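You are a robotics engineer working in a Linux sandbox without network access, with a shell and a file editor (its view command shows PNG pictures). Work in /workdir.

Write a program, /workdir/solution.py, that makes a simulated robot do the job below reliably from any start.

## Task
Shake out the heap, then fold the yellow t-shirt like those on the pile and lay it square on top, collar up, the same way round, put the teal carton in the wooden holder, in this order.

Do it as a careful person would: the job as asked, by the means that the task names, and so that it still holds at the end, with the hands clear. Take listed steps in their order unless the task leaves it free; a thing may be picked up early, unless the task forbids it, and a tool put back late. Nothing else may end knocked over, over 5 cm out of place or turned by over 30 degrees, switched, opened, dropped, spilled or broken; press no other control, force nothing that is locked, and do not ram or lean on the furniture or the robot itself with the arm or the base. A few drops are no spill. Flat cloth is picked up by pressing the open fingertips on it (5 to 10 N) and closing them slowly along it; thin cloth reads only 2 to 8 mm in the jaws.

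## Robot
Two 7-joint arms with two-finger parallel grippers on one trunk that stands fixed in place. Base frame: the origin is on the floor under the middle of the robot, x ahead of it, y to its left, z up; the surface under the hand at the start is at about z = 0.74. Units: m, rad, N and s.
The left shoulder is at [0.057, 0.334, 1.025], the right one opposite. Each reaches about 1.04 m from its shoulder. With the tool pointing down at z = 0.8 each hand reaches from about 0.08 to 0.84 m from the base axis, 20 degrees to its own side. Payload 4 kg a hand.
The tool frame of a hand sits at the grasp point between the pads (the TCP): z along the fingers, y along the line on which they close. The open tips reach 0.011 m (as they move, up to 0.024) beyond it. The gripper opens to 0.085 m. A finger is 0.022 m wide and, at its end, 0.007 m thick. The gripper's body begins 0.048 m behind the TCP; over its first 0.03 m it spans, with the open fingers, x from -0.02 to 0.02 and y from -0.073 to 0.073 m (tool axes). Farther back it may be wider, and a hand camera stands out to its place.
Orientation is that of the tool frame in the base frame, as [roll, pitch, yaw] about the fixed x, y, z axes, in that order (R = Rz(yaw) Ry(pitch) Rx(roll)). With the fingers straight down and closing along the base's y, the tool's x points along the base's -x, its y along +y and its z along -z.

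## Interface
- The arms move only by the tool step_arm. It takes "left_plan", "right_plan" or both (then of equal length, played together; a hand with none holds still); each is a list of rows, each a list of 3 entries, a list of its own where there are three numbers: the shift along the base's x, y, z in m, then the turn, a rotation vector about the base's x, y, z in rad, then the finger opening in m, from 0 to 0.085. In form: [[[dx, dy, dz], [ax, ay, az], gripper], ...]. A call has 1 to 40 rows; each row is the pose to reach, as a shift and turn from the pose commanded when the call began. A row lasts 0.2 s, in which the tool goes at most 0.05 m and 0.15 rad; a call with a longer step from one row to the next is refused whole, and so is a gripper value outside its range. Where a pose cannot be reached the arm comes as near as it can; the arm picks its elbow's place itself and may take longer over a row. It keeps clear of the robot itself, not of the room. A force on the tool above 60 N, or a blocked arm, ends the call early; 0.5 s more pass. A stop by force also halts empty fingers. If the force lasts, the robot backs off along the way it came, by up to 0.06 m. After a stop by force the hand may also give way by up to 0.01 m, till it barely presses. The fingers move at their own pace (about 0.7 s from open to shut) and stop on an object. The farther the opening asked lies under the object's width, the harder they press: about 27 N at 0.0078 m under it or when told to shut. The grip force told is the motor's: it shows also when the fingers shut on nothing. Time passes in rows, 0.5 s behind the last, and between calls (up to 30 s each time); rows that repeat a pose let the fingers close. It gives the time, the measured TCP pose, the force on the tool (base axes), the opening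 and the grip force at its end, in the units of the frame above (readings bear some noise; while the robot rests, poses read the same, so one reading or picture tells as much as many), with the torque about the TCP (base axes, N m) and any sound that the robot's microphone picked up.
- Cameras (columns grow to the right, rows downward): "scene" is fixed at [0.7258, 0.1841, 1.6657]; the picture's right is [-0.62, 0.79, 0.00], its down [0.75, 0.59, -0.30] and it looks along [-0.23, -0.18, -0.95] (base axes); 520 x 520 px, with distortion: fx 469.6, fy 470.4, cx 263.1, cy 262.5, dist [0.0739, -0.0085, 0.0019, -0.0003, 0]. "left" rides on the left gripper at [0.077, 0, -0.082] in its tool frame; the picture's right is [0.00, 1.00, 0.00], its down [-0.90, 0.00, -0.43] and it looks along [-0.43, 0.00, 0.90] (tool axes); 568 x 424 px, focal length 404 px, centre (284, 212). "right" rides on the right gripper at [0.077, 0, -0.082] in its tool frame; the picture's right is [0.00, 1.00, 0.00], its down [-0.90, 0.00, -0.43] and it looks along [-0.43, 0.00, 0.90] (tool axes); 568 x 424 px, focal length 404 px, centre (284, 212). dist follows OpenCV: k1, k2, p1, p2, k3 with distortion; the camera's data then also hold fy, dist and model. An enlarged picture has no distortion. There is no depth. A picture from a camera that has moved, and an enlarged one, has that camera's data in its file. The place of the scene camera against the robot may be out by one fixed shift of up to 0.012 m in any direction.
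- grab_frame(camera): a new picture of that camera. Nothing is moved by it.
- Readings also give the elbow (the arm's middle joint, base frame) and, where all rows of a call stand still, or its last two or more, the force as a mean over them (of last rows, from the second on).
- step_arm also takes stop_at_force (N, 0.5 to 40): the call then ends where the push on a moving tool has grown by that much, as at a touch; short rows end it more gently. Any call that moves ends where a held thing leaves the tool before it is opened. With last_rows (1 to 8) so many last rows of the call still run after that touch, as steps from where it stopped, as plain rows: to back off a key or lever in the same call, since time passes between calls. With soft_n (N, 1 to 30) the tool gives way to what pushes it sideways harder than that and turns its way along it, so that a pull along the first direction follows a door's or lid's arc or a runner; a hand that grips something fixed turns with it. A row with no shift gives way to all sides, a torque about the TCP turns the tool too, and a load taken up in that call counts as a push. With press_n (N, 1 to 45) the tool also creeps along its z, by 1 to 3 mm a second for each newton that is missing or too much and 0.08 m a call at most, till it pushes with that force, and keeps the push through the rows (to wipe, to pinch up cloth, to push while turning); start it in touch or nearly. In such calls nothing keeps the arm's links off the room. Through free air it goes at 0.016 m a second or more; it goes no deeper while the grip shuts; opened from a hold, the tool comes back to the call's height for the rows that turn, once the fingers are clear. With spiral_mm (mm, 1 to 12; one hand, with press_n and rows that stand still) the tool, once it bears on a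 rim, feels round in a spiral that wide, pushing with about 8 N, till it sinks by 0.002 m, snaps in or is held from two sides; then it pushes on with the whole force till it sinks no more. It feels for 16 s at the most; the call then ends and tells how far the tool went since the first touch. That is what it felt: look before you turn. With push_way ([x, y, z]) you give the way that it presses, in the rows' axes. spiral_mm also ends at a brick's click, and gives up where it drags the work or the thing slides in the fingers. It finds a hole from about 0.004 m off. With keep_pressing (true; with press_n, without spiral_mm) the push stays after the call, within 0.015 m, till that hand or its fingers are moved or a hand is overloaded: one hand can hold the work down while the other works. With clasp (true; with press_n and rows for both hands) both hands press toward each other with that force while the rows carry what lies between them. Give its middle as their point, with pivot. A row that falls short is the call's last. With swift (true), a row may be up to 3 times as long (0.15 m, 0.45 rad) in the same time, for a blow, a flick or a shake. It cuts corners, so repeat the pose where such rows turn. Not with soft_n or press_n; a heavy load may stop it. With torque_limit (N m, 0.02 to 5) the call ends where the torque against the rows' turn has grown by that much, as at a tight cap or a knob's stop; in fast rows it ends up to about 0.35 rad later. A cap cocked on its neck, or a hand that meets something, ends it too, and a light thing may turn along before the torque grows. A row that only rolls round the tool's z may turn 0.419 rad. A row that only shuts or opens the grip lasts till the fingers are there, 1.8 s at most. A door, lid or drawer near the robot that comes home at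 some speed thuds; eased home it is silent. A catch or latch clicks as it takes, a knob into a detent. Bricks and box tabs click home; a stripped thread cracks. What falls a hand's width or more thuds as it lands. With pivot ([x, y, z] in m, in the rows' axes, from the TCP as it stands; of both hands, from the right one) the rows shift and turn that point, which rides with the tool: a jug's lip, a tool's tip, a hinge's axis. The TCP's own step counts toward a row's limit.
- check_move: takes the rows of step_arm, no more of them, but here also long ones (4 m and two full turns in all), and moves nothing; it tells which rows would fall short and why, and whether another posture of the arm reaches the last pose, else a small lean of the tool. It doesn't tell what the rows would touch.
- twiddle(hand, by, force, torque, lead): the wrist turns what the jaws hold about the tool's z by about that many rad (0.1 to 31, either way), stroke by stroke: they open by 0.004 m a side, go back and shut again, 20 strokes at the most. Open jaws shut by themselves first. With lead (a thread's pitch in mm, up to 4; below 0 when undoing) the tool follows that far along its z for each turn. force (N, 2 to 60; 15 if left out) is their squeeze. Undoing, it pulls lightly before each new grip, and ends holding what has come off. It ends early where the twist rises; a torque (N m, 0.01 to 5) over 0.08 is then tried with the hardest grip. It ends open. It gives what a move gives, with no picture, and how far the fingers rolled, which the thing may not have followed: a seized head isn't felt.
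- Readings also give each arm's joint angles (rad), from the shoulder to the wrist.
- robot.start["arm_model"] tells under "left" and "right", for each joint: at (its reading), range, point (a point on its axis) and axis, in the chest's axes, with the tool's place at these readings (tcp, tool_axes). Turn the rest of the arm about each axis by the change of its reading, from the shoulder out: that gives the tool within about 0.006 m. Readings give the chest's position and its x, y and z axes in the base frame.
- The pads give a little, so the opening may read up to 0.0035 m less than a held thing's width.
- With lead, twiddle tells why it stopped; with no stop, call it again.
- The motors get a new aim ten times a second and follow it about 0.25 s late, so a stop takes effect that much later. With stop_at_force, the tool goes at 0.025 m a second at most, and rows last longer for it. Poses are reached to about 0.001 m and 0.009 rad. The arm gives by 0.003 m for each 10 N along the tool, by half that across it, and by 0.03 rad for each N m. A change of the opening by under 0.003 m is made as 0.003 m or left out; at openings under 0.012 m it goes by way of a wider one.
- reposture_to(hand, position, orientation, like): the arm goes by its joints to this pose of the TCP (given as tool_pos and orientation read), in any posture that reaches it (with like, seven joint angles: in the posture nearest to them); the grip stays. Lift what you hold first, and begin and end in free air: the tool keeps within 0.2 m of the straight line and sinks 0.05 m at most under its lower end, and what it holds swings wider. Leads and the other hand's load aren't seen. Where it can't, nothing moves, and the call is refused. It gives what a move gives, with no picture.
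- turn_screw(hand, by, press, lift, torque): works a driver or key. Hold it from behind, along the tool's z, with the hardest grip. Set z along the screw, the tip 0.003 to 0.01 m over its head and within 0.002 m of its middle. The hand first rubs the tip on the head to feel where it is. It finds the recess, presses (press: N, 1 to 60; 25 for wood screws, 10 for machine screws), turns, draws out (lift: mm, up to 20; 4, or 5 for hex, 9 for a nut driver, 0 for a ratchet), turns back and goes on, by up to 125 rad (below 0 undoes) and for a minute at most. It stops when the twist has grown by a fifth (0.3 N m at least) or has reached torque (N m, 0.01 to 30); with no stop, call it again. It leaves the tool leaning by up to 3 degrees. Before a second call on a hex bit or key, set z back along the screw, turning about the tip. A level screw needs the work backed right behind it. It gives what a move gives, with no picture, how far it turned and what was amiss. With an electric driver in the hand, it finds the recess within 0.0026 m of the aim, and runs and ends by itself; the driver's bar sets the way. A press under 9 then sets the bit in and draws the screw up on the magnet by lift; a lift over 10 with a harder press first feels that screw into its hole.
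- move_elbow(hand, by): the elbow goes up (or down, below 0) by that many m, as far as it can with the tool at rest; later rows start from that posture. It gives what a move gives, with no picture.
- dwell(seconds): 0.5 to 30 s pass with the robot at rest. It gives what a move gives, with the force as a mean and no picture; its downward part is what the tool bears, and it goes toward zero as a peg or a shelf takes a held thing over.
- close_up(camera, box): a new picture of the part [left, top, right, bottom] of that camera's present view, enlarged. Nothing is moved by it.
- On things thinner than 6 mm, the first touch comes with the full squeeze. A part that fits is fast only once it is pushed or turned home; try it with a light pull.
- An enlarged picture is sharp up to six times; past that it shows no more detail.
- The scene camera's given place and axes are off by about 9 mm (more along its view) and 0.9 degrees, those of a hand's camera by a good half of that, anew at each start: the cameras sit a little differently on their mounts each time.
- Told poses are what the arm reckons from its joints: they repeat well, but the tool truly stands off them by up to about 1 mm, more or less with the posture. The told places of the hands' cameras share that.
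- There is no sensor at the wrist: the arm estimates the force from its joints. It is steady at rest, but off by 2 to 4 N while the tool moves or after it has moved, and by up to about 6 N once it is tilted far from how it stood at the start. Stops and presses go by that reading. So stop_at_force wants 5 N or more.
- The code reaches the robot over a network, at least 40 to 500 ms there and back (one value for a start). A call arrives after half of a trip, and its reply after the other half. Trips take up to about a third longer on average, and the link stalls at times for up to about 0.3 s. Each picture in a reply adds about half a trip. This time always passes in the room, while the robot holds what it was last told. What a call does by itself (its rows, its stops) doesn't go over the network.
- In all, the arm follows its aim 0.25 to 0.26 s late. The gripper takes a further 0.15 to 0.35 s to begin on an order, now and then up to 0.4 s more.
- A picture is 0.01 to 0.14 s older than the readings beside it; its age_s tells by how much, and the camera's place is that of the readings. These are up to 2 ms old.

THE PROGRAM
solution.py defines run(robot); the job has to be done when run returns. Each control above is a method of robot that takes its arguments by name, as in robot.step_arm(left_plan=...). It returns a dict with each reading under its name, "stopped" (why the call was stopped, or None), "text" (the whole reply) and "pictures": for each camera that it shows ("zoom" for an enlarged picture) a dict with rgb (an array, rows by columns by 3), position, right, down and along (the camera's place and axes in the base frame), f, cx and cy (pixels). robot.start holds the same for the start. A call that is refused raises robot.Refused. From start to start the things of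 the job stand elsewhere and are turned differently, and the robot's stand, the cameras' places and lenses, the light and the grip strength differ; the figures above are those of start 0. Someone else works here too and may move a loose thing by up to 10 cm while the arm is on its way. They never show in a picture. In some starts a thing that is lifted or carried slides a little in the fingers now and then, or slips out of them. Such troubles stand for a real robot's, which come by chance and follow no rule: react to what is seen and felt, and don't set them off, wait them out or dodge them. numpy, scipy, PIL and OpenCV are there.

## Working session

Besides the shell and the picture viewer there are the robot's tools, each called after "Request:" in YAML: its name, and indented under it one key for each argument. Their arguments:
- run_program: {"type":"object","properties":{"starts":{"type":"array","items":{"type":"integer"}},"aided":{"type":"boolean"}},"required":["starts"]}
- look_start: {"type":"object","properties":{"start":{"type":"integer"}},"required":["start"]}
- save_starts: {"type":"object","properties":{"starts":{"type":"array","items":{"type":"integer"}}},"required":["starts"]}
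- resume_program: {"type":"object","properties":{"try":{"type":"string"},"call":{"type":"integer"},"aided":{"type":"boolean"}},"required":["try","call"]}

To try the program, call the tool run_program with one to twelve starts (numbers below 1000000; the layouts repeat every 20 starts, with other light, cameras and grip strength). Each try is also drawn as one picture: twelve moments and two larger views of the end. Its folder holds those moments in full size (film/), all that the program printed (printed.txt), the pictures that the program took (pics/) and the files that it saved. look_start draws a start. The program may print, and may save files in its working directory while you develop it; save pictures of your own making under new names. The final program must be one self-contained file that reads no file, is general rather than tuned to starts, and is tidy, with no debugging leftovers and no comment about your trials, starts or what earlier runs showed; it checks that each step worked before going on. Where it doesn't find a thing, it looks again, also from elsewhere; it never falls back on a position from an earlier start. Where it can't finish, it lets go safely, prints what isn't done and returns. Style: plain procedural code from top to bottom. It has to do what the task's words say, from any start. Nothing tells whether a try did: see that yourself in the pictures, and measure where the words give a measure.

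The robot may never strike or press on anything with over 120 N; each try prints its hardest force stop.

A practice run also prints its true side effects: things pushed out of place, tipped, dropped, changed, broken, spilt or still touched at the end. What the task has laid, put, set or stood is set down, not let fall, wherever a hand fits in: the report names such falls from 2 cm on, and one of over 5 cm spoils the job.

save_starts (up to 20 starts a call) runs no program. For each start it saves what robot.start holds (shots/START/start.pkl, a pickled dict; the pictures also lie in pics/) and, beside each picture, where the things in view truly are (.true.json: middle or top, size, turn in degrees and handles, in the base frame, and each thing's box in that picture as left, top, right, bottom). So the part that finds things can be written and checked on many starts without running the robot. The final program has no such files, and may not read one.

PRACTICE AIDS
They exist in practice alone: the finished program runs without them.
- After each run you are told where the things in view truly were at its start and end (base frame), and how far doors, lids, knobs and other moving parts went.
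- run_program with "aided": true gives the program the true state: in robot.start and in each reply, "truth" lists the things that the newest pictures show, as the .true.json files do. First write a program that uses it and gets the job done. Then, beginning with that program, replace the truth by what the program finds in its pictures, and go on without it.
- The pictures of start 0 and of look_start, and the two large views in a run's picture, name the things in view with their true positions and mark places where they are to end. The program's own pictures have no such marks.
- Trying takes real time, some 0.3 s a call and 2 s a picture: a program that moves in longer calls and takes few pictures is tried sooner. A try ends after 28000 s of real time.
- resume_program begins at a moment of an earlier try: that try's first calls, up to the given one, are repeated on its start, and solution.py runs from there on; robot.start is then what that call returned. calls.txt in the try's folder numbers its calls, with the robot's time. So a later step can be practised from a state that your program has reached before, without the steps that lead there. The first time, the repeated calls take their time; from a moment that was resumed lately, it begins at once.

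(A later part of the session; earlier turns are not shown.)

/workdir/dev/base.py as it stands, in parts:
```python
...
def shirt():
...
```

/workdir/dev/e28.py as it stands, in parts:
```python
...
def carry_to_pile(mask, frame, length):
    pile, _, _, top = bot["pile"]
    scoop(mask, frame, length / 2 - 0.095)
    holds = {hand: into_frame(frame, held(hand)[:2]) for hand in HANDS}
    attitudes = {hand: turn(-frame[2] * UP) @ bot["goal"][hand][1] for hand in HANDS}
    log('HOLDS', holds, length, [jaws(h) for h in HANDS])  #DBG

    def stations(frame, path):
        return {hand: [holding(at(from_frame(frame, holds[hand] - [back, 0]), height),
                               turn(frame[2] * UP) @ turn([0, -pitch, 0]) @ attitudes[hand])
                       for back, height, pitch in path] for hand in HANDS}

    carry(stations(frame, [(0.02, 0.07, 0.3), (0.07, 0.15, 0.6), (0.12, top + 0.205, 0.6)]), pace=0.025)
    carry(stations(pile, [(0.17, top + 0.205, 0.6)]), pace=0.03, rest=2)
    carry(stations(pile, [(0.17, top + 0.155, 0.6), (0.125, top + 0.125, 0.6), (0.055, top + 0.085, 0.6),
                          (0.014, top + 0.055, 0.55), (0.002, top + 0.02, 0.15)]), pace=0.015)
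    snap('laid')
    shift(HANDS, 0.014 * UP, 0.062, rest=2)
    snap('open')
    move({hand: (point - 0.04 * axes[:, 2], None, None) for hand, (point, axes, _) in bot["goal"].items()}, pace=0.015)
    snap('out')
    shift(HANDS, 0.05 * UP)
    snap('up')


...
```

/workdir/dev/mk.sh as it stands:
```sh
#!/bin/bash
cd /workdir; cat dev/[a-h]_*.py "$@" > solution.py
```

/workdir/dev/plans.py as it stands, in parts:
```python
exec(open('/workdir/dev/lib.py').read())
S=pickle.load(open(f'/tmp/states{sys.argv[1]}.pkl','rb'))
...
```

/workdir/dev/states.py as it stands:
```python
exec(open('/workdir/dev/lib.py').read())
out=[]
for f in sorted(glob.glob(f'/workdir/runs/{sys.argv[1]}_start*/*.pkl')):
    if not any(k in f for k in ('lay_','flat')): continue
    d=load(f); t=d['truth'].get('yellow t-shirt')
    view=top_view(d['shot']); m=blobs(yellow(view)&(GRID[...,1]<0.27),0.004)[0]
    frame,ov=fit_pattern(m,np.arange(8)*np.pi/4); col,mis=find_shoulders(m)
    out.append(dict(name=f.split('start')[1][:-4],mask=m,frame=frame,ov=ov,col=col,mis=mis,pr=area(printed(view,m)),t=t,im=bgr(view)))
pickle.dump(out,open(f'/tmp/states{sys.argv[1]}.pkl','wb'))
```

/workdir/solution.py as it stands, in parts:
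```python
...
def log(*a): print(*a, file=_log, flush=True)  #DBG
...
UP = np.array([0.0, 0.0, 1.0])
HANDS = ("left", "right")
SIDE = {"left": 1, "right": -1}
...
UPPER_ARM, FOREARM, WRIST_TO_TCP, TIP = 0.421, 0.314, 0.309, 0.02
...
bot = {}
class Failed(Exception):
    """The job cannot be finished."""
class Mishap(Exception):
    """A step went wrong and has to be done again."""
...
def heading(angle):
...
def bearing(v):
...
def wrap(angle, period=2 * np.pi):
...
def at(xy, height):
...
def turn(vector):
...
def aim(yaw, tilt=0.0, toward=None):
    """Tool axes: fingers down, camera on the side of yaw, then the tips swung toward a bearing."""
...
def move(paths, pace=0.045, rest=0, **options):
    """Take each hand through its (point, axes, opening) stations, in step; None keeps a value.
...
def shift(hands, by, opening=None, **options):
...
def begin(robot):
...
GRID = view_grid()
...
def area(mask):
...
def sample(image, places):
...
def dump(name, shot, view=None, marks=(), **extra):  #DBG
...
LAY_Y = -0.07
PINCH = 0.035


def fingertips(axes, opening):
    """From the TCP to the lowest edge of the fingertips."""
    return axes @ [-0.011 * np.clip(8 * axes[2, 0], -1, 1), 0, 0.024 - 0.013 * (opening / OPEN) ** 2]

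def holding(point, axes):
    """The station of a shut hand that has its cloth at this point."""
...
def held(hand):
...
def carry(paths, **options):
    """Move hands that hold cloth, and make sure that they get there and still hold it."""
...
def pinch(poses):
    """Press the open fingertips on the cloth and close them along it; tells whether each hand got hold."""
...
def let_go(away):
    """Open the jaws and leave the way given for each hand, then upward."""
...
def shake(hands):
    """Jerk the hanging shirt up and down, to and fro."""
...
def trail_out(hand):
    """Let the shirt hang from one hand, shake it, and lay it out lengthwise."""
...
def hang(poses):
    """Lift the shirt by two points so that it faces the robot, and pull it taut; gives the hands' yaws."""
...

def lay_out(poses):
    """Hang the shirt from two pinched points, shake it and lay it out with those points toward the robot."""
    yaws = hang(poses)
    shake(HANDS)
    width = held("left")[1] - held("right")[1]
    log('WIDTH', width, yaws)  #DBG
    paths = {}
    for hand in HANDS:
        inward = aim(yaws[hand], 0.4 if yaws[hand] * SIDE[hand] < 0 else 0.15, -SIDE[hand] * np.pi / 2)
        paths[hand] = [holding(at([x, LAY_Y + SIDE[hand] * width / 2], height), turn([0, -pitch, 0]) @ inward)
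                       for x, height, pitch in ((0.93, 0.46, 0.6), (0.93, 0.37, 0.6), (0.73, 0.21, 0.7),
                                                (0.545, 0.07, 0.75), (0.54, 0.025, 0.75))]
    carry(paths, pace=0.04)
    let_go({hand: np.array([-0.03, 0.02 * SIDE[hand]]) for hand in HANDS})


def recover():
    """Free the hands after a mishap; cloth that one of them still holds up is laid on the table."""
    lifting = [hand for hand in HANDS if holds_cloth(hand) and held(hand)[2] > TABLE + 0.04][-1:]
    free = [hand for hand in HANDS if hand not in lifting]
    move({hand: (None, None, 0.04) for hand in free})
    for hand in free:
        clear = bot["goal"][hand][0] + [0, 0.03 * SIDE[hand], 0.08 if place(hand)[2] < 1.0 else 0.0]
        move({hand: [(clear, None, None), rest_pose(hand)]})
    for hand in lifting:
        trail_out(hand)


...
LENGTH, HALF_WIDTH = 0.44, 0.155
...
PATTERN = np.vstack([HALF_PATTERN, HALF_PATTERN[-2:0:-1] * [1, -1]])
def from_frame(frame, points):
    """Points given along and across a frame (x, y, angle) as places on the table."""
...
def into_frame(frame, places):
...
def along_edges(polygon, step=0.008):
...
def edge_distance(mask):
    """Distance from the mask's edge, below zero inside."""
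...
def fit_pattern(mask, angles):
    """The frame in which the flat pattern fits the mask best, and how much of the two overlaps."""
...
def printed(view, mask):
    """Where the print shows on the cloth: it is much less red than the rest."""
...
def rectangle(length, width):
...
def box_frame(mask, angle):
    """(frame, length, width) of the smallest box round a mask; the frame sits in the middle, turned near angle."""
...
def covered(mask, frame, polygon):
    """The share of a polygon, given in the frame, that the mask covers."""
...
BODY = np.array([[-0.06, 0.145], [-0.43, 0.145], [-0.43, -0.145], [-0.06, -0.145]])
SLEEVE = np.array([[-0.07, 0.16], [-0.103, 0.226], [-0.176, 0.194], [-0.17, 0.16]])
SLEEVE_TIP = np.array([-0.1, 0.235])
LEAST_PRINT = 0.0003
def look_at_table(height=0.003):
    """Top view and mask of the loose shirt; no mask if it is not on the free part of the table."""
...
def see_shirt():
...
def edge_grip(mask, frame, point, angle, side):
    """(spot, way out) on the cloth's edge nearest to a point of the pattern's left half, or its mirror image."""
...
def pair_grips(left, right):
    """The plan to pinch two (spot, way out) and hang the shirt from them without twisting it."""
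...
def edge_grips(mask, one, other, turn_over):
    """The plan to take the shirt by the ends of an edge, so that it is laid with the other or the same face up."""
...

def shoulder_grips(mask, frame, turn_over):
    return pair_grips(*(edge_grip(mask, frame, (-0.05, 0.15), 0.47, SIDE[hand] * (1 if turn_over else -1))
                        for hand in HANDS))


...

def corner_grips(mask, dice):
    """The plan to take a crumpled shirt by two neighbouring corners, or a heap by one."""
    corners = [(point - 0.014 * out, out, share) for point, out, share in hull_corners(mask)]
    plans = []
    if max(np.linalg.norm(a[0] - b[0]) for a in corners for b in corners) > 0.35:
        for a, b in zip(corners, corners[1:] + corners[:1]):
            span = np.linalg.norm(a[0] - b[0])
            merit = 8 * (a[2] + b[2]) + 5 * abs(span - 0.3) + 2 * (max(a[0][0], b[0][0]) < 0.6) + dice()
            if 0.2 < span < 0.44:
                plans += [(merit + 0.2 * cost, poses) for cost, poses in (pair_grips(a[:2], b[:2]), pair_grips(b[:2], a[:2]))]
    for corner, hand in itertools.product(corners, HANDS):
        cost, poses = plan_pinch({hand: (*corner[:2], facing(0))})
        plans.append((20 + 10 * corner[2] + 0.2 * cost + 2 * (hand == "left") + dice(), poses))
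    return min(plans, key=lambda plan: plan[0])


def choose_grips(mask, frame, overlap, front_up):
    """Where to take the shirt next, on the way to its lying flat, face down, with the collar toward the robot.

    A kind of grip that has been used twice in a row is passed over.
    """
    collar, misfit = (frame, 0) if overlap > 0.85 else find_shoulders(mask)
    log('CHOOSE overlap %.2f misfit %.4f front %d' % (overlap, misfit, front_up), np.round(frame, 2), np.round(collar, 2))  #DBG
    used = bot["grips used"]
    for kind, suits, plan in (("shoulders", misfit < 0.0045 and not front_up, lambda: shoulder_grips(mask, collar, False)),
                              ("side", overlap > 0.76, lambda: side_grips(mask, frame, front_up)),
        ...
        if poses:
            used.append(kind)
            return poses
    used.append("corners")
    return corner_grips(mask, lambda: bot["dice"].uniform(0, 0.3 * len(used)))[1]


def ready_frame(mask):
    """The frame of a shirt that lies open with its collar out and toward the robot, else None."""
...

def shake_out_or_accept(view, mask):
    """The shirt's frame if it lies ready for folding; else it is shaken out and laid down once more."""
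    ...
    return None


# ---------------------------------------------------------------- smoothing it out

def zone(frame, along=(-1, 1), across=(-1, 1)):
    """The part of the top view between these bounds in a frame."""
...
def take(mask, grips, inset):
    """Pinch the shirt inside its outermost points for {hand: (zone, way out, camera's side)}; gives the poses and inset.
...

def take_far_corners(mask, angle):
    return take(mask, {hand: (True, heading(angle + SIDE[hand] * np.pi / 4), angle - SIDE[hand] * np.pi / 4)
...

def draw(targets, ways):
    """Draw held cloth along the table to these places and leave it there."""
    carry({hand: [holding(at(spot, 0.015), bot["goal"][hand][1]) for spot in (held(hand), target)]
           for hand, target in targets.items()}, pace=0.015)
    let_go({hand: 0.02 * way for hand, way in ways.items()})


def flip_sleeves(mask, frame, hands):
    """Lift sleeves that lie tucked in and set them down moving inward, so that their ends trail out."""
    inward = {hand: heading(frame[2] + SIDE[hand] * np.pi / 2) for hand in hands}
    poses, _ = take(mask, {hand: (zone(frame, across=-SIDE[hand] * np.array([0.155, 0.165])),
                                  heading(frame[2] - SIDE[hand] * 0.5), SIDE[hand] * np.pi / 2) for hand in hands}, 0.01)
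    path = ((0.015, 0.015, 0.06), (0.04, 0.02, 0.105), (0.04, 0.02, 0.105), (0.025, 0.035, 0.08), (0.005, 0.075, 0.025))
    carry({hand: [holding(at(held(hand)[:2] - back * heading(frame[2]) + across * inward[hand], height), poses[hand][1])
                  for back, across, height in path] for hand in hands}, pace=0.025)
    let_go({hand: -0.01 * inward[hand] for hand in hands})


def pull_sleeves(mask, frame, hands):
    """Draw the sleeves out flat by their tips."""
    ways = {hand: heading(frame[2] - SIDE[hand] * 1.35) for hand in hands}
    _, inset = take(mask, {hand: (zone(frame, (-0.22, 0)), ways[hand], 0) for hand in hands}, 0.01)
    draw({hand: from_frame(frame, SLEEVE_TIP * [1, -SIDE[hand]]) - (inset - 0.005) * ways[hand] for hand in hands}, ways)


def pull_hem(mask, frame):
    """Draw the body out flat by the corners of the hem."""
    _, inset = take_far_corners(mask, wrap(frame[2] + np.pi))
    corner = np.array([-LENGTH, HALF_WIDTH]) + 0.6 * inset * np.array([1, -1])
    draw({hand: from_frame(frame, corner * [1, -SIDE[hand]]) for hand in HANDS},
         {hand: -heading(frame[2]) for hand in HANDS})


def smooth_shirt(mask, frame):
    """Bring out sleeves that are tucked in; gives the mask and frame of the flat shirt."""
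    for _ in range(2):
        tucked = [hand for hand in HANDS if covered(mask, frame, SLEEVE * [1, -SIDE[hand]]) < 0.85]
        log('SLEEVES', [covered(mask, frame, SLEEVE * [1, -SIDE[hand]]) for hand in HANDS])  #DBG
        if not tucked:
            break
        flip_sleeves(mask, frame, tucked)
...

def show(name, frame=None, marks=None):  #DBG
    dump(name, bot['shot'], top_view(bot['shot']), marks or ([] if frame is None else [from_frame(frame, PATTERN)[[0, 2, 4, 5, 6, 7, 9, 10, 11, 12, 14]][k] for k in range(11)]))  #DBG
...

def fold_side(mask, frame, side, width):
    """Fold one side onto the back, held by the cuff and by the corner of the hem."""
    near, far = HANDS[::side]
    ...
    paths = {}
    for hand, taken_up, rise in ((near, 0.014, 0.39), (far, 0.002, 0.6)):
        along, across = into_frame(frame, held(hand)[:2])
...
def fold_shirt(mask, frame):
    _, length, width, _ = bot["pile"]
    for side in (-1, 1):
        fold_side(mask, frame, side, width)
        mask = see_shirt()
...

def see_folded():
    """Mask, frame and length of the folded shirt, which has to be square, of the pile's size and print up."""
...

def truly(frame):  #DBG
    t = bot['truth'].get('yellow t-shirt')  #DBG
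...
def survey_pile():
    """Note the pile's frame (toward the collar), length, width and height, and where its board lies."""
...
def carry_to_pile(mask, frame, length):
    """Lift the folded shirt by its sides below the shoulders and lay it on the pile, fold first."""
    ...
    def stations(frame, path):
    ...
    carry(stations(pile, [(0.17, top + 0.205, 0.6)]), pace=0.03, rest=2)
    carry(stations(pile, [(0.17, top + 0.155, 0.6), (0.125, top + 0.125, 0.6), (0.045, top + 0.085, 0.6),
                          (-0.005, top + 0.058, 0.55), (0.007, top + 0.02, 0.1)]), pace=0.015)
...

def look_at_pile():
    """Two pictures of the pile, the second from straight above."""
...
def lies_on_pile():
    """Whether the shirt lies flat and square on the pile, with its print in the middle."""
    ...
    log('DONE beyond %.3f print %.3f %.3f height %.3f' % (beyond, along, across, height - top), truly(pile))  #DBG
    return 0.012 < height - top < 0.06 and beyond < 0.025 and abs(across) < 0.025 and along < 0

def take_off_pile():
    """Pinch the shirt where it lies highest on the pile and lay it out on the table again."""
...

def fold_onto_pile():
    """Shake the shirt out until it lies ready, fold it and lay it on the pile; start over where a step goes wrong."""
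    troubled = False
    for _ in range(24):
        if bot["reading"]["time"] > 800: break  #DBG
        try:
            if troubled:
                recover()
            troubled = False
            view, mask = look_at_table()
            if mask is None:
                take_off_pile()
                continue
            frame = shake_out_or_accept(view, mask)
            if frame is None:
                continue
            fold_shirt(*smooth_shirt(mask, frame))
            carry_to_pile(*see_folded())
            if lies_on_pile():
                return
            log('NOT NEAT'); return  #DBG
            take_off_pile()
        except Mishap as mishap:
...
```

View /workdir/view/m.jpg

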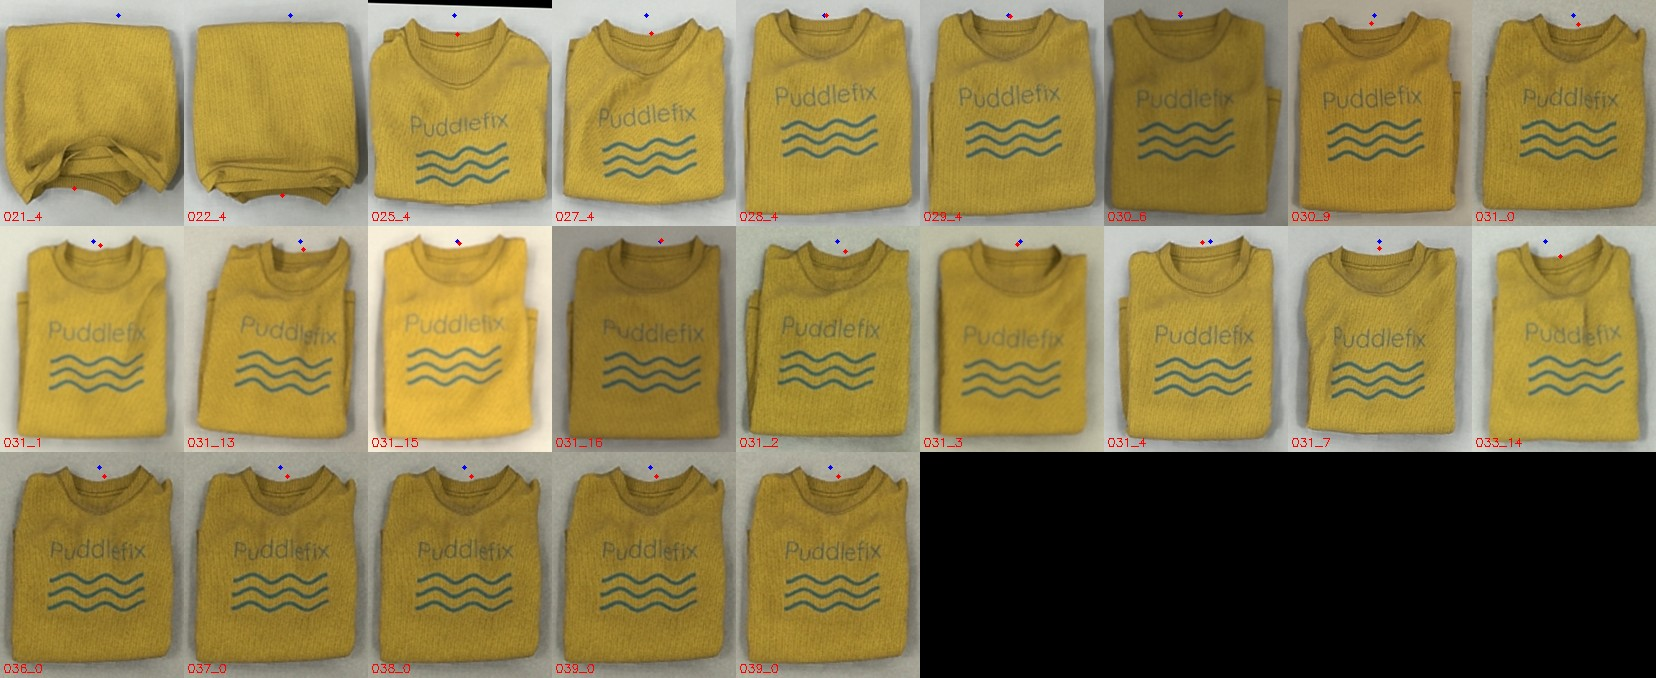

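```bash
cd /workdir; grep -h DONE runs/03[0138]_start*/log.txt | cut -c1-60; mkdir -p dev/old/v3; cp dev/[a-h]_*.py dev/old/v3/; python3 - <<'EOF'
import re
def sub(path, old, new, count=1):
    s=open(path).read()
    assert old in s, (path, old[:60])
    open(path,'w').write(s.replace(old,new,count))
def between(path, a, b, new):
    s=open(path).read(); i=s.index(a); j=s.index(b,i)
    open(path,'w').write(s[:i]+new+s[j:])
B,D,E,H,A=['/workdir/dev/'+n+'.py' for n in ('b_cloth','d_spread','e_fold','h_run','a_core')]

sub(B,'PINCH = 0.035\n','''PINCH = 0.035

# The way (x, height, pitch) of hands that lay a hanging shirt out, and the way that the left one then leaves.
TOWARD_ROBOT = ((0.93, 0.46, 0.6), (0.93, 0.37, 0.6), (0.73, 0.21, 0.7), (0.545, 0.07, 0.75), (0.54, 0.025, 0.75)), (-0.03, 0.02)
AWAY_FROM_ROBOT = ((0.46, 0.5, 0.0), (0.47, 0.42, 0.0), (0.685, 0.23, 0.2), (0.875, 0.07, 0.5), (0.9, 0.025, 0.6)), (0.005, 0.045)
''')
between(B,'def lay_out(','def recover','''def lay_out(poses, way, leave):
    """Hang the shirt from two pinched points, shake it and lay it out."""
    yaws = hang(poses)
    shake(HANDS)
    width = held("left")[1] - held("right")[1]
    log('WIDTH', width, yaws)  #DBG
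    paths = {}
    for hand in HANDS:
        inward = aim(yaws[hand], 0.4 if yaws[hand] * SIDE[hand] < 0 else 0.15, -SIDE[hand] * np.pi / 2)
        paths[hand] = [holding(at([x, LAY_Y + SIDE[hand] * width / 2], height), turn([0, -pitch, 0]) @ inward)
                       for x, height, pitch in way]
    carry(paths, pace=0.04)
    let_go({hand: np.multiply(leave, [1, SIDE[hand]]) for hand in HANDS})


''')

between(D,'def shoulder_grips','def corner_grips','''def hem_corner(mask, frame, side):
    return edge_grip(mask, frame, (-LENGTH - 0.02, HALF_WIDTH + 0.02), 2.36, side)


def hem_grips(mask, frame, turn_over):
    """The plan to take the shirt by its hem; it is then laid away from the robot, which shows the other face."""
    return edge_grips(mask, hem_corner(mask, frame, 1), hem_corner(mask, frame, -1), not turn_over)


def shoulder_grips(mask, frame, turn_over):
    return pair_grips(*(edge_grip(mask, frame, (-0.05, 0.15), 0.47, SIDE[hand] * (1 if turn_over else -1))
                        for hand in HANDS))


def side_grips(mask, frame, turn_over):
    """The plan to take the shirt by a shoulder and the hem below it, so that it is laid crosswise."""
    plans = [edge_grips(mask, edge_grip(mask, frame, (-0.047, 0.14), 0.47, side), hem_corner(mask, frame, side), turn_over)
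             for side in (1, -1)]
    return min(plans, key=lambda plan: plan[0])


''')
between(D,'    for kind, suits, plan in','    used.append("corners")','''    for kind, suits, plan, fit, turn_over in (("hem", overlap > 0.78, hem_grips, frame, front_up),
                                              ("shoulders", misfit < 0.0045, shoulder_grips, collar, front_up),
                                              ("side", overlap > 0.76, side_grips, frame, front_up),
                                              ("collar", misfit < 0.0045, shoulder_grips, collar, not front_up)):
        poses = plan(mask, fit, turn_over)[1] if suits and used[-2:] != [kind, kind] else None
        if poses:
            used.append(kind)
            return poses
''')
between(D,'def shake_out_or_accept','# ---------------------------------------------------------------- smoothing','''def tucked_sleeves(mask, frame):
    """The hands on whose side a sleeve does not lie out."""
    log('SLEEVES', [round(covered(mask, frame, SLEEVE * [1, -SIDE[hand]]), 2) for hand in HANDS])  #DBG
    return [hand for hand in HANDS if covered(mask, frame, SLEEVE * [1, -SIDE[hand]]) < 0.85]


def shake_out():
    """Shake the shirt out and lay it down until it lies face down with its collar toward the robot; gives its mask and frame."""
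    for attempt in range(12):
        if bot["reading"]["time"] > 800: raise Failed("time")  #DBG
        view, mask = look_at_table()
        if mask is None:
            take_off_pile()
            continue
        frame, overlap = fit_pattern(mask, np.arange(8) * np.pi / 4)
        front_up = area(printed(view, mask)) > LEAST_PRINT
        ready = ready_frame(mask) if attempt and overlap > 0.8 and not front_up else None
        if ready is not None and (bot["grips used"][-1] == "hem" or not tucked_sleeves(mask, ready)):
            show('flat', ready)  #DBG
            return mask, ready
        poses = choose_grips(mask, frame, overlap, front_up)
        dump('lay_' + bot['grips used'][-1][:4], bot['shot'], view, [np.array([p[0][:2] + TIP * p[1][:2, 2], p[0][:2] + TIP * p[1][:2, 2] + (0.04 if h == 'left' else 0.015) * heading(p[2])]) for h, p in (poses or {}).items()])  #DBG
        if not pinch(poses):
            continue
        if len(poses) == 1:
            trail_out(*poses)
        else:
            lay_out(poses, *(AWAY_FROM_ROBOT if bot["grips used"][-1] == "hem" else TOWARD_ROBOT))
    raise Mishap("the shirt would not lie flat")


''')
between(D,'def take_far_corners','def show(','''def draw(targets, ways):
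    """Draw held cloth along the table toward these places and leave it there."""
    move({hand: [holding(at(spot, 0.015), bot["goal"][hand][1]) for spot in (held(hand), target)]
          for hand, target in targets.items()}, pace=0.015)
    let_go({hand: 0.025 * way for hand, way in ways.items()})


def flip_sleeves(mask, frame, hands):
    """Lift tucked sleeves, set them down moving inward so that their ends trail out, and slide them back."""
    inward = {hand: heading(frame[2] + SIDE[hand] * np.pi / 2) for hand in hands}
    poses, _ = take(mask, {hand: (zone(frame, across=-SIDE[hand] * np.array([0.155, 0.165])),
                                  heading(frame[2] - SIDE[hand] * 0.5), SIDE[hand] * np.pi / 2) for hand in hands}, 0.01)
    path = ((0.015, 0.015, 0.06), (0.04, 0.02, 0.105), (0.04, 0.02, 0.105), (0.025, 0.035, 0.08), (0.005, 0.075, 0.025),
            (0.003, 0.07, 0.012), (0, 0.008, 0.012))
    carry({hand: [holding(at(held(hand)[:2] - back * heading(frame[2]) + across * inward[hand], height), poses[hand][1])
                  for back, across, height in path] for hand in hands}, pace=0.025)
    let_go({hand: np.zeros(2) for hand in hands})


def pull_sleeves(mask, frame):
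    """Draw the sleeves out flat by their tips."""
    ways = {hand: heading(frame[2] - SIDE[hand] * 1.35) for hand in HANDS}
    _, inset = take(mask, {hand: (zone(frame, (-0.22, 0)), ways[hand], 0) for hand in HANDS}, 0.01)
    draw({hand: from_frame(frame, SLEEVE_TIP * [1, -SIDE[hand]]) - (inset - 0.003) * ways[hand] for hand in HANDS}, ways)


def pull_hem(mask, frame):
    """Draw the body out flat by the corners of the hem."""
    ways = {hand: heading(wrap(frame[2] + np.pi) + SIDE[hand] * np.pi / 4) for hand in HANDS}
    _, inset = take(mask, {hand: (True, way, bearing(way) - SIDE[hand] * np.pi / 2) for hand, way in ways.items()}, 0.016)
    corner = np.array([-LENGTH, HALF_WIDTH - 0.004]) + 0.6 * inset * np.array([1, -1])
    draw({hand: from_frame(frame, corner * [1, -SIDE[hand]]) for hand in HANDS}, ways)


def smooth_shirt(mask, frame):
    """Bring out sleeves that are tucked in; gives the mask and frame of the flat shirt."""
    for _ in range(2):
        tucked = tucked_sleeves(mask, frame)
        if not tucked:
            break
        flip_sleeves(mask, frame, tucked)
        mask = see_shirt()
        show('flip', frame)  #DBG
        pull_sleeves(mask, frame)
        mask = see_shirt()
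        show('pull', frame)  #DBG
        if covered(mask, frame, BODY) < 0.98:
            pull_hem(mask, frame)
            mask = see_shirt()
            show('hem', frame)  #DBG
        frame = ready_frame(mask)
        if frame is None:
            raise Mishap("the shirt got out of shape")
    return mask, frame


''')

sub(E,'def fold_side(mask, frame, side, width):\n    """Fold one side onto the back, held by the cuff and by the corner of the hem."""',
 'def fold_side(mask, frame, side, width, slack):\n    """Fold one side onto the back, held by the corner of the hem and by the cuff, which is left this much slack."""')
sub(E,'((near, 0.014, 0.39)','((near, slack, 0.39)')
sub(E,'''    for side in (-1, 1):
        fold_side(mask, frame, side, width)''','''    for side, slack in ((-1, 0.012), (1, 0.026)):
        fold_side(mask, frame, side, width, slack)''')
sub(E,'- 0.533','- 0.529')
between(E,'def see_folded','def truly','''def collar_offset(mask, frame):
    """How far to the left of the middle the collar's notch lies in the far edge of the folded shirt."""
    distance, edge = edge_distance(mask), along_edges(PATTERN, 0.004)
    notch = edge[(edge[:, 0] > -0.02) & (abs(edge[:, 1]) < 0.06)]
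    far = into_frame(frame, GRID[mask])[:, 0].max()
    fits = [np.append(from_frame(frame, [far - back, across]), frame[2] + angle) for back in np.arange(-0.004, 0.016, 0.002)
            for across in np.arange(-0.04, 0.041, 0.002) for angle in np.arange(-0.2, 0.21, 0.05)]
    best = min(fits, key=lambda fit: np.minimum(abs(sample(distance, from_frame(fit, notch))), 0.006).mean())
    return into_frame(frame, best[:2])[1]


def see_folded():
    """Mask, frame and length of the folded shirt, which has to be square and of the pile's size, collar up."""
    _, pile_length, pile_width, _ = bot["pile"]
    view, mask = look_at_table(0.015)
    if mask is None or area(printed(view, mask)) < LEAST_PRINT:
        raise Mishap("the front is not on top")
    frame, length, width = box_frame(mask, 0.0)
    dump('folded', bot['shot'], view, [from_frame(frame, rectangle(length, width)[[0, 1, 2, 3, 0]])])  #DBG
    log('FOLDED', frame, length, width, area(mask) / length / width, collar_offset(mask, frame), truly(frame))  #DBG
    if (not 0 < length - pile_length < 0.033 or not -0.014 < width - pile_width < 0.022
            or area(mask) < 0.87 * length * width or abs(collar_offset(mask, frame)) > 0.019):
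        raise Mishap("the fold is not neat")
    return mask, frame, length


''')
between(E,'    carry(stations(pile, [(0.17, top + 0.155','def look_at_pile','''    carry(stations(pile, [(0.17, top + 0.155, 0.6), (0.125, top + 0.125, 0.6), (0.055, top + 0.085, 0.6),
                          (0.012, top + 0.055, 0.55), (0, top + 0.02, 0.15)]), pace=0.015)
    shift(HANDS, 0.014 * UP, 0.062, rest=2)
    move({hand: [(point - 0.04 * axes[:, 2] + height * UP, None, None) for height in (0, 0.04)]
          for hand, (point, axes, _) in bot["goal"].items()}, pace=0.015)


''')
sub(E,'beyond < 0.025 and abs(across) < 0.025 and along < 0','beyond < 0.021 and abs(across) < 0.022 and -0.065 < along < -0.005')
between(H,'def fold_onto_pile','def run','''def fold_onto_pile():
    """Shake the shirt out, fold it and lay it on the pile; start over where a step goes wrong."""
    troubled = False
    for _ in range(10):
        try:
            if troubled:
                recover()
            troubled = False
            fold_shirt(*smooth_shirt(*shake_out()))
            survey_pile()
            carry_to_pile(*see_folded())
            if lies_on_pile():
                return
            log('NOT NEAT')  #DBG
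            take_off_pile()
        except Mishap as mishap:
            log('MISHAP', mishap, bot['reading']['time'])  #DBG
            troubled = True
    raise Failed("the t-shirt would not be folded neatly")


''')
EOF
cat > dev/e30.py <<'EOF'

def run(robot):
    begin(robot)
    bot['mount'] = np.array([-1.9, -1.4, 0.3, -15.6, -7.8, -5.4]) / 1000
    bot['pile'] = np.array([0.6749, 0.427, -0.185]), 0.221, 0.1825, 0.047
    bot['board'] = zone(bot['pile'][0], (-0.15, 0.15), (-0.2, 1))
    fold_onto_pile()
    take_off_pile()
    see_shirt()
    show('off')
    survey_pile()
EOF
bash dev/mk.sh dev/e30.py; python3 -m pyflakes solution.py 2>&1 | head; cat dev/dry.sh dev/plans.py
```

```text
DONE beyond 0.011 print -0.020 0.001 height 0.034 ({'corners
DONE beyond 0.010 print -0.023 0.003 height 0.037 ({'corners
DONE beyond 0.040 print -0.034 -0.019 height 0.038 ({'corner
DONE beyond 0.012 print -0.036 -0.002 height 0.037 ({'corner
DONE beyond 0.011 print -0.039 -0.004 height 0.040 ({'corner
DONE beyond 0.013 print -0.028 0.004 height 0.032 ({'corners
DONE beyond 0.009 print -0.036 -0.006 height 0.029 ({'corner
DONE beyond 0.019 print -0.035 0.002 height 0.032 ({'corners
DONE beyond 0.007 print -0.046 0.002 height 0.029 ({'corners
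DONE beyond 0.028 print -0.055 -0.006 height 0.030 ({'corner
DONE beyond 0.010 print -0.050 0.005 height 0.033 ({'corners
DONE beyond 0.005 print -0.050 -0.011 height 0.038 ({'corner
DONE beyond 0.013 print -0.030 -0.006 height 0.034 ({'corner
python3.13: No module named pyflakes
#!/bin/bash
cd /workdir; python3 dev/fake.py "$@" 2>&1 | tail -4; grep -v '^  [lr] t' /tmp/fake/log.txt | sed 's/^  rows [0-9]* gap//' | tr '\n' ' ' | sed 's/DUMP/\nDUMP/g; s/np.float64//g; s/array//g; s/\([0-9]\.[0-9][0-9][0-9]\)[0-9]*/\1/g' | cut -c1-250
exec(open('/workdir/dev/lib.py').read())
S=pickle.load(open(f'/tmp/states{sys.argv[1]}.pkl','rb'))
S=S[int(sys.argv[2])::int(sys.argv[3])]
bot['dice']=np.random.default_rng(0); ims=[]
for s in S:
    bot['grips used']=[]; t0=time.time()
    poses=choose_grips(s['mask'],s['frame'],s['ov'],s['pr']>LEAST_PRINT)
    im=s['im'].copy(); txt=bot['grips used'][-1][:4]; gap=1
    if poses and len(poses)==2:
        ends={h:(p[0]+TIP*p[1][:,2])[:2] for h,p in poses.items()}
        paths,last=lift_path(ends,{h:poses[h][2] for h in HANDS})
        st=[{h:[poses[h][0],poses[h][1],0] for h in HANDS}]+[{h:list(paths[h][k]) for h in HANDS} for k in range(5)]
        rows=[{h:within_reach(h,*p[:2]) for h,p in r.items()} for r in subdivide(st,0.045,0.12)]
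        gap=min(arm_gap(r) for r in rows)
        txt+=' g%.3f %+.0f%+.0f'%(gap,last['left'],last['right'])
    for h,p in (poses or {}).items():
        e=(p[0]+TIP*p[1][:,2])[:2]; q=np.round(to_view(np.array([e,e+0.05*heading(p[2])]))).astype(np.int32)
        c=(255,0,0) if h=='left' else (0,0,255); cv2.circle(im,tuple(q[0].tolist()),5,c,-1); cv2.polylines(im,[q],False,c,2)
    im=cv2.resize(im[30:340,220:560],(200,182),interpolation=cv2.INTER_AREA)
    cv2.putText(im,s['name'][:5]+' '+txt,(2,11),0,0.42,(255,255,255) if gap>0.015 else (0,0,255),1); cv2.putText(im,'%.1fs'%(time.time()-t0),(2,178),0,0.4,(0,0,255),1); ims.append(im)
mont(ims,10)
```

```bash
cd /workdir; sed -i 's/(bot\["grips used"\]\[-1\] == "hem" or not tucked/(bot["grips used"][-1:] == ["hem"] or not tucked/' dev/d_spread.py; bash dev/mk.sh dev/e30.py; python3 dev/states.py 031; python3 dev/plans.py 031 0 2
```

```text
(no output)
```

View /workdir/view/m.jpg

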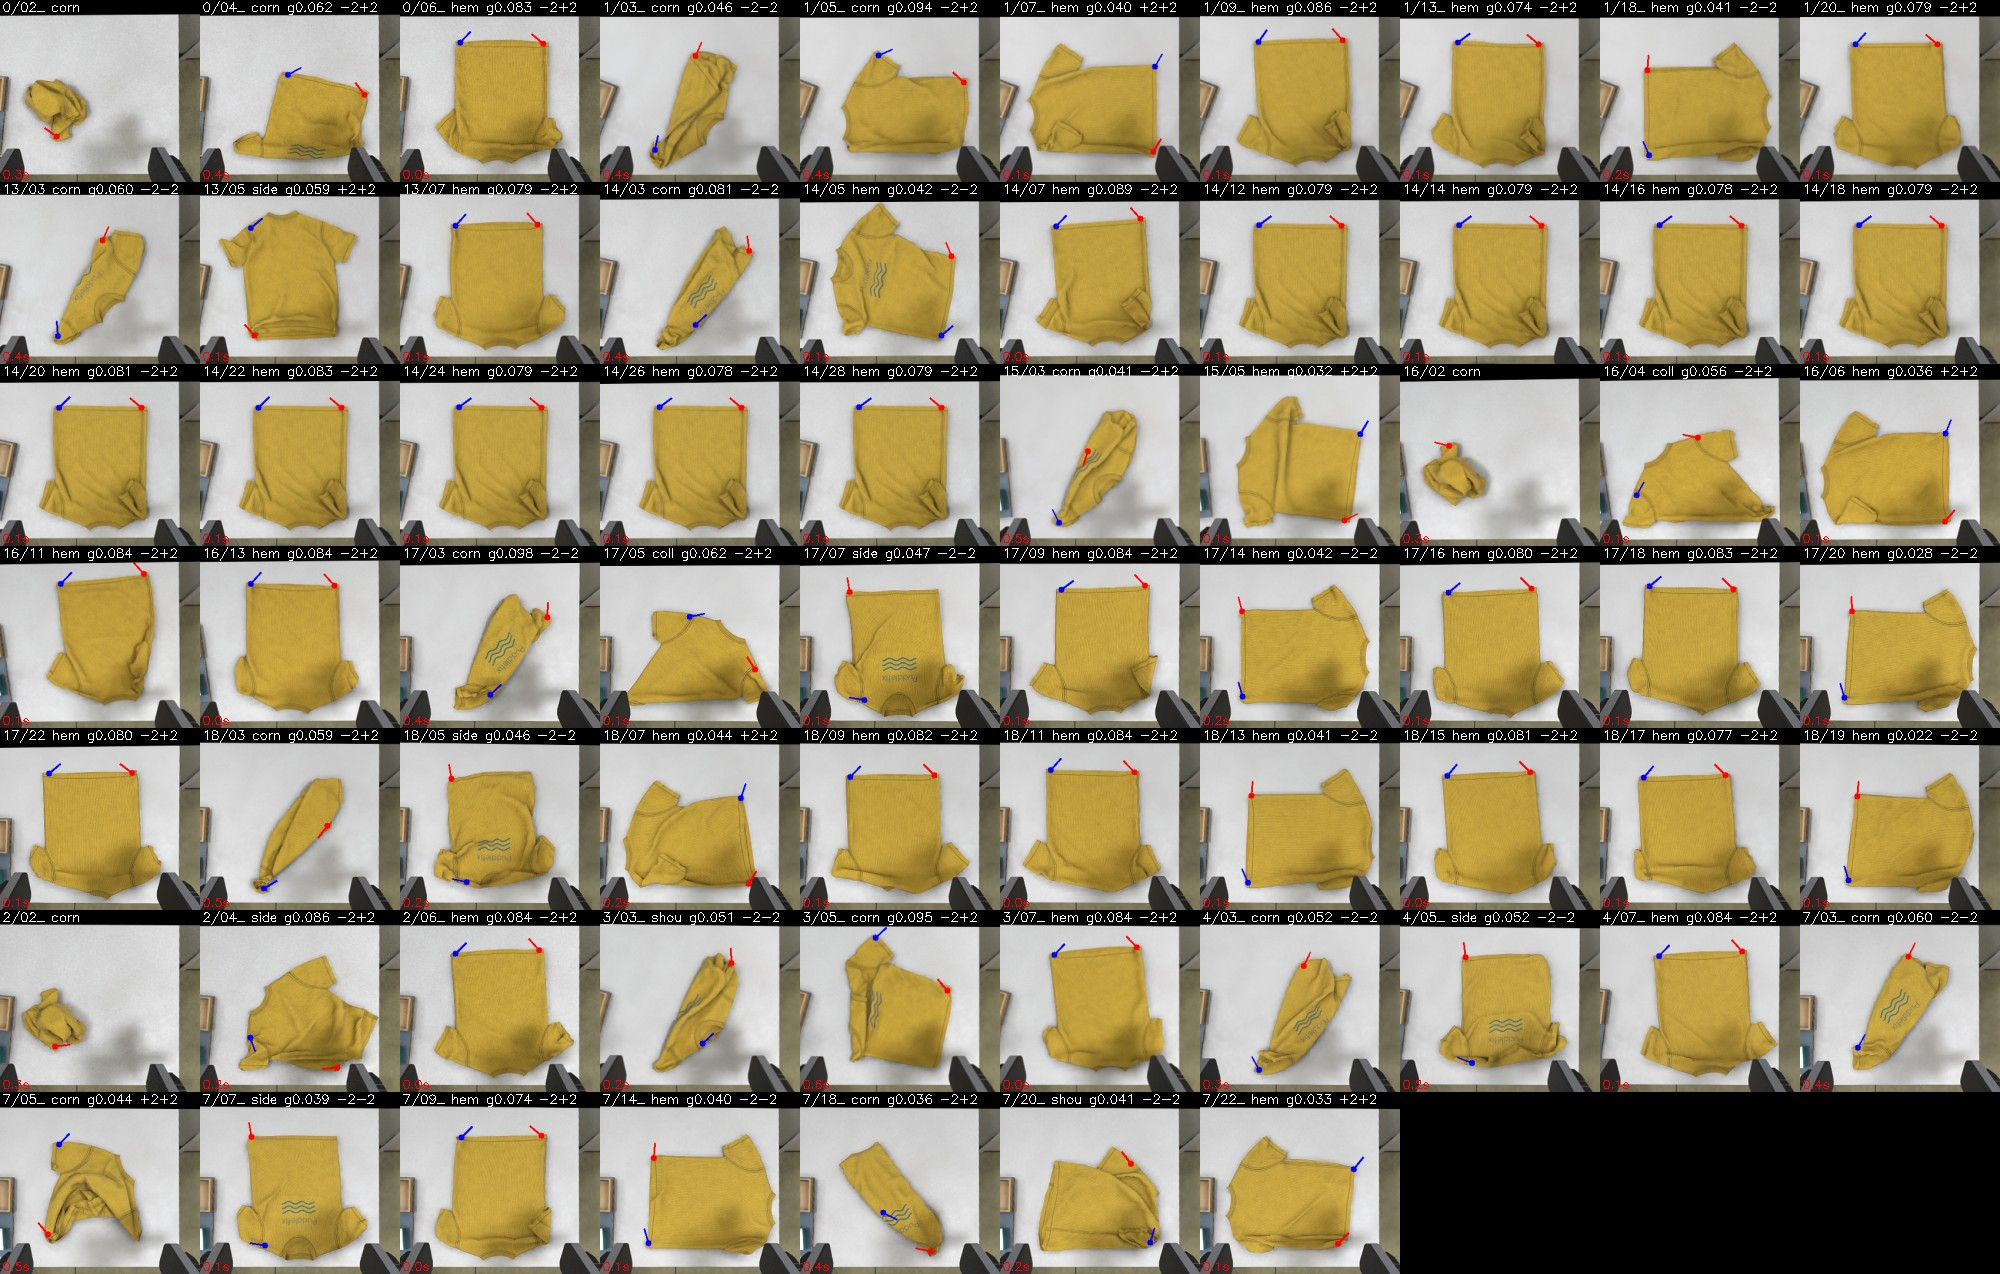

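```bash
cd /workdir; ls dev; cat dev/mk.sh; wc -l dev/[a-h]_*.py; cat dev/e30.py
```

```text
a_core.py
b_cloth.py
base.py
c_shape.py
cart.py
col.py
d_spread.py
dbg.py
done.py
dry.sh
e1.py
e10.py
e11.py
e12.py
e13.py
e14.py
e15.py
e16.py
e17.py
e18.py
e19.py
e2.py
e20.py
e21.py
e22.py
e23.py
e24.py
e25.py
e26.py
e27.py
e28.py
e29.py
e3.py
e30.py
e4.py
e5.py
e6.py
e7.py
e8.py
e9.py
e_fold.py
f_carton.py
fake.py
four.py
grid.py
h_run.py
hmap.py
kin.py
kin2.py
last.sh
lib.py
mk.sh
mont.py
neck.py
old
plans.py
r.sh
seq.sh
short.py
show.py
snap.py
states.py
#!/bin/bash
cd /workdir; cat dev/[a-h]_*.py "$@" > solution.py
  423 dev/a_core.py
  165 dev/b_cloth.py
  108 dev/c_shape.py
  232 dev/d_spread.py
  206 dev/e_fold.py
  131 dev/f_carton.py
   41 dev/h_run.py
 1306 total

def run(robot):
    begin(robot)
    bot['mount'] = np.array([-1.9, -1.4, 0.3, -15.6, -7.8, -5.4]) / 1000
    bot['pile'] = np.array([0.6749, 0.427, -0.185]), 0.221, 0.1825, 0.047
    bot['board'] = zone(bot['pile'][0], (-0.15, 0.15), (-0.2, 1))
    fold_onto_pile()
    take_off_pile()
    see_shirt()
    show('off')
    survey_pile()
```

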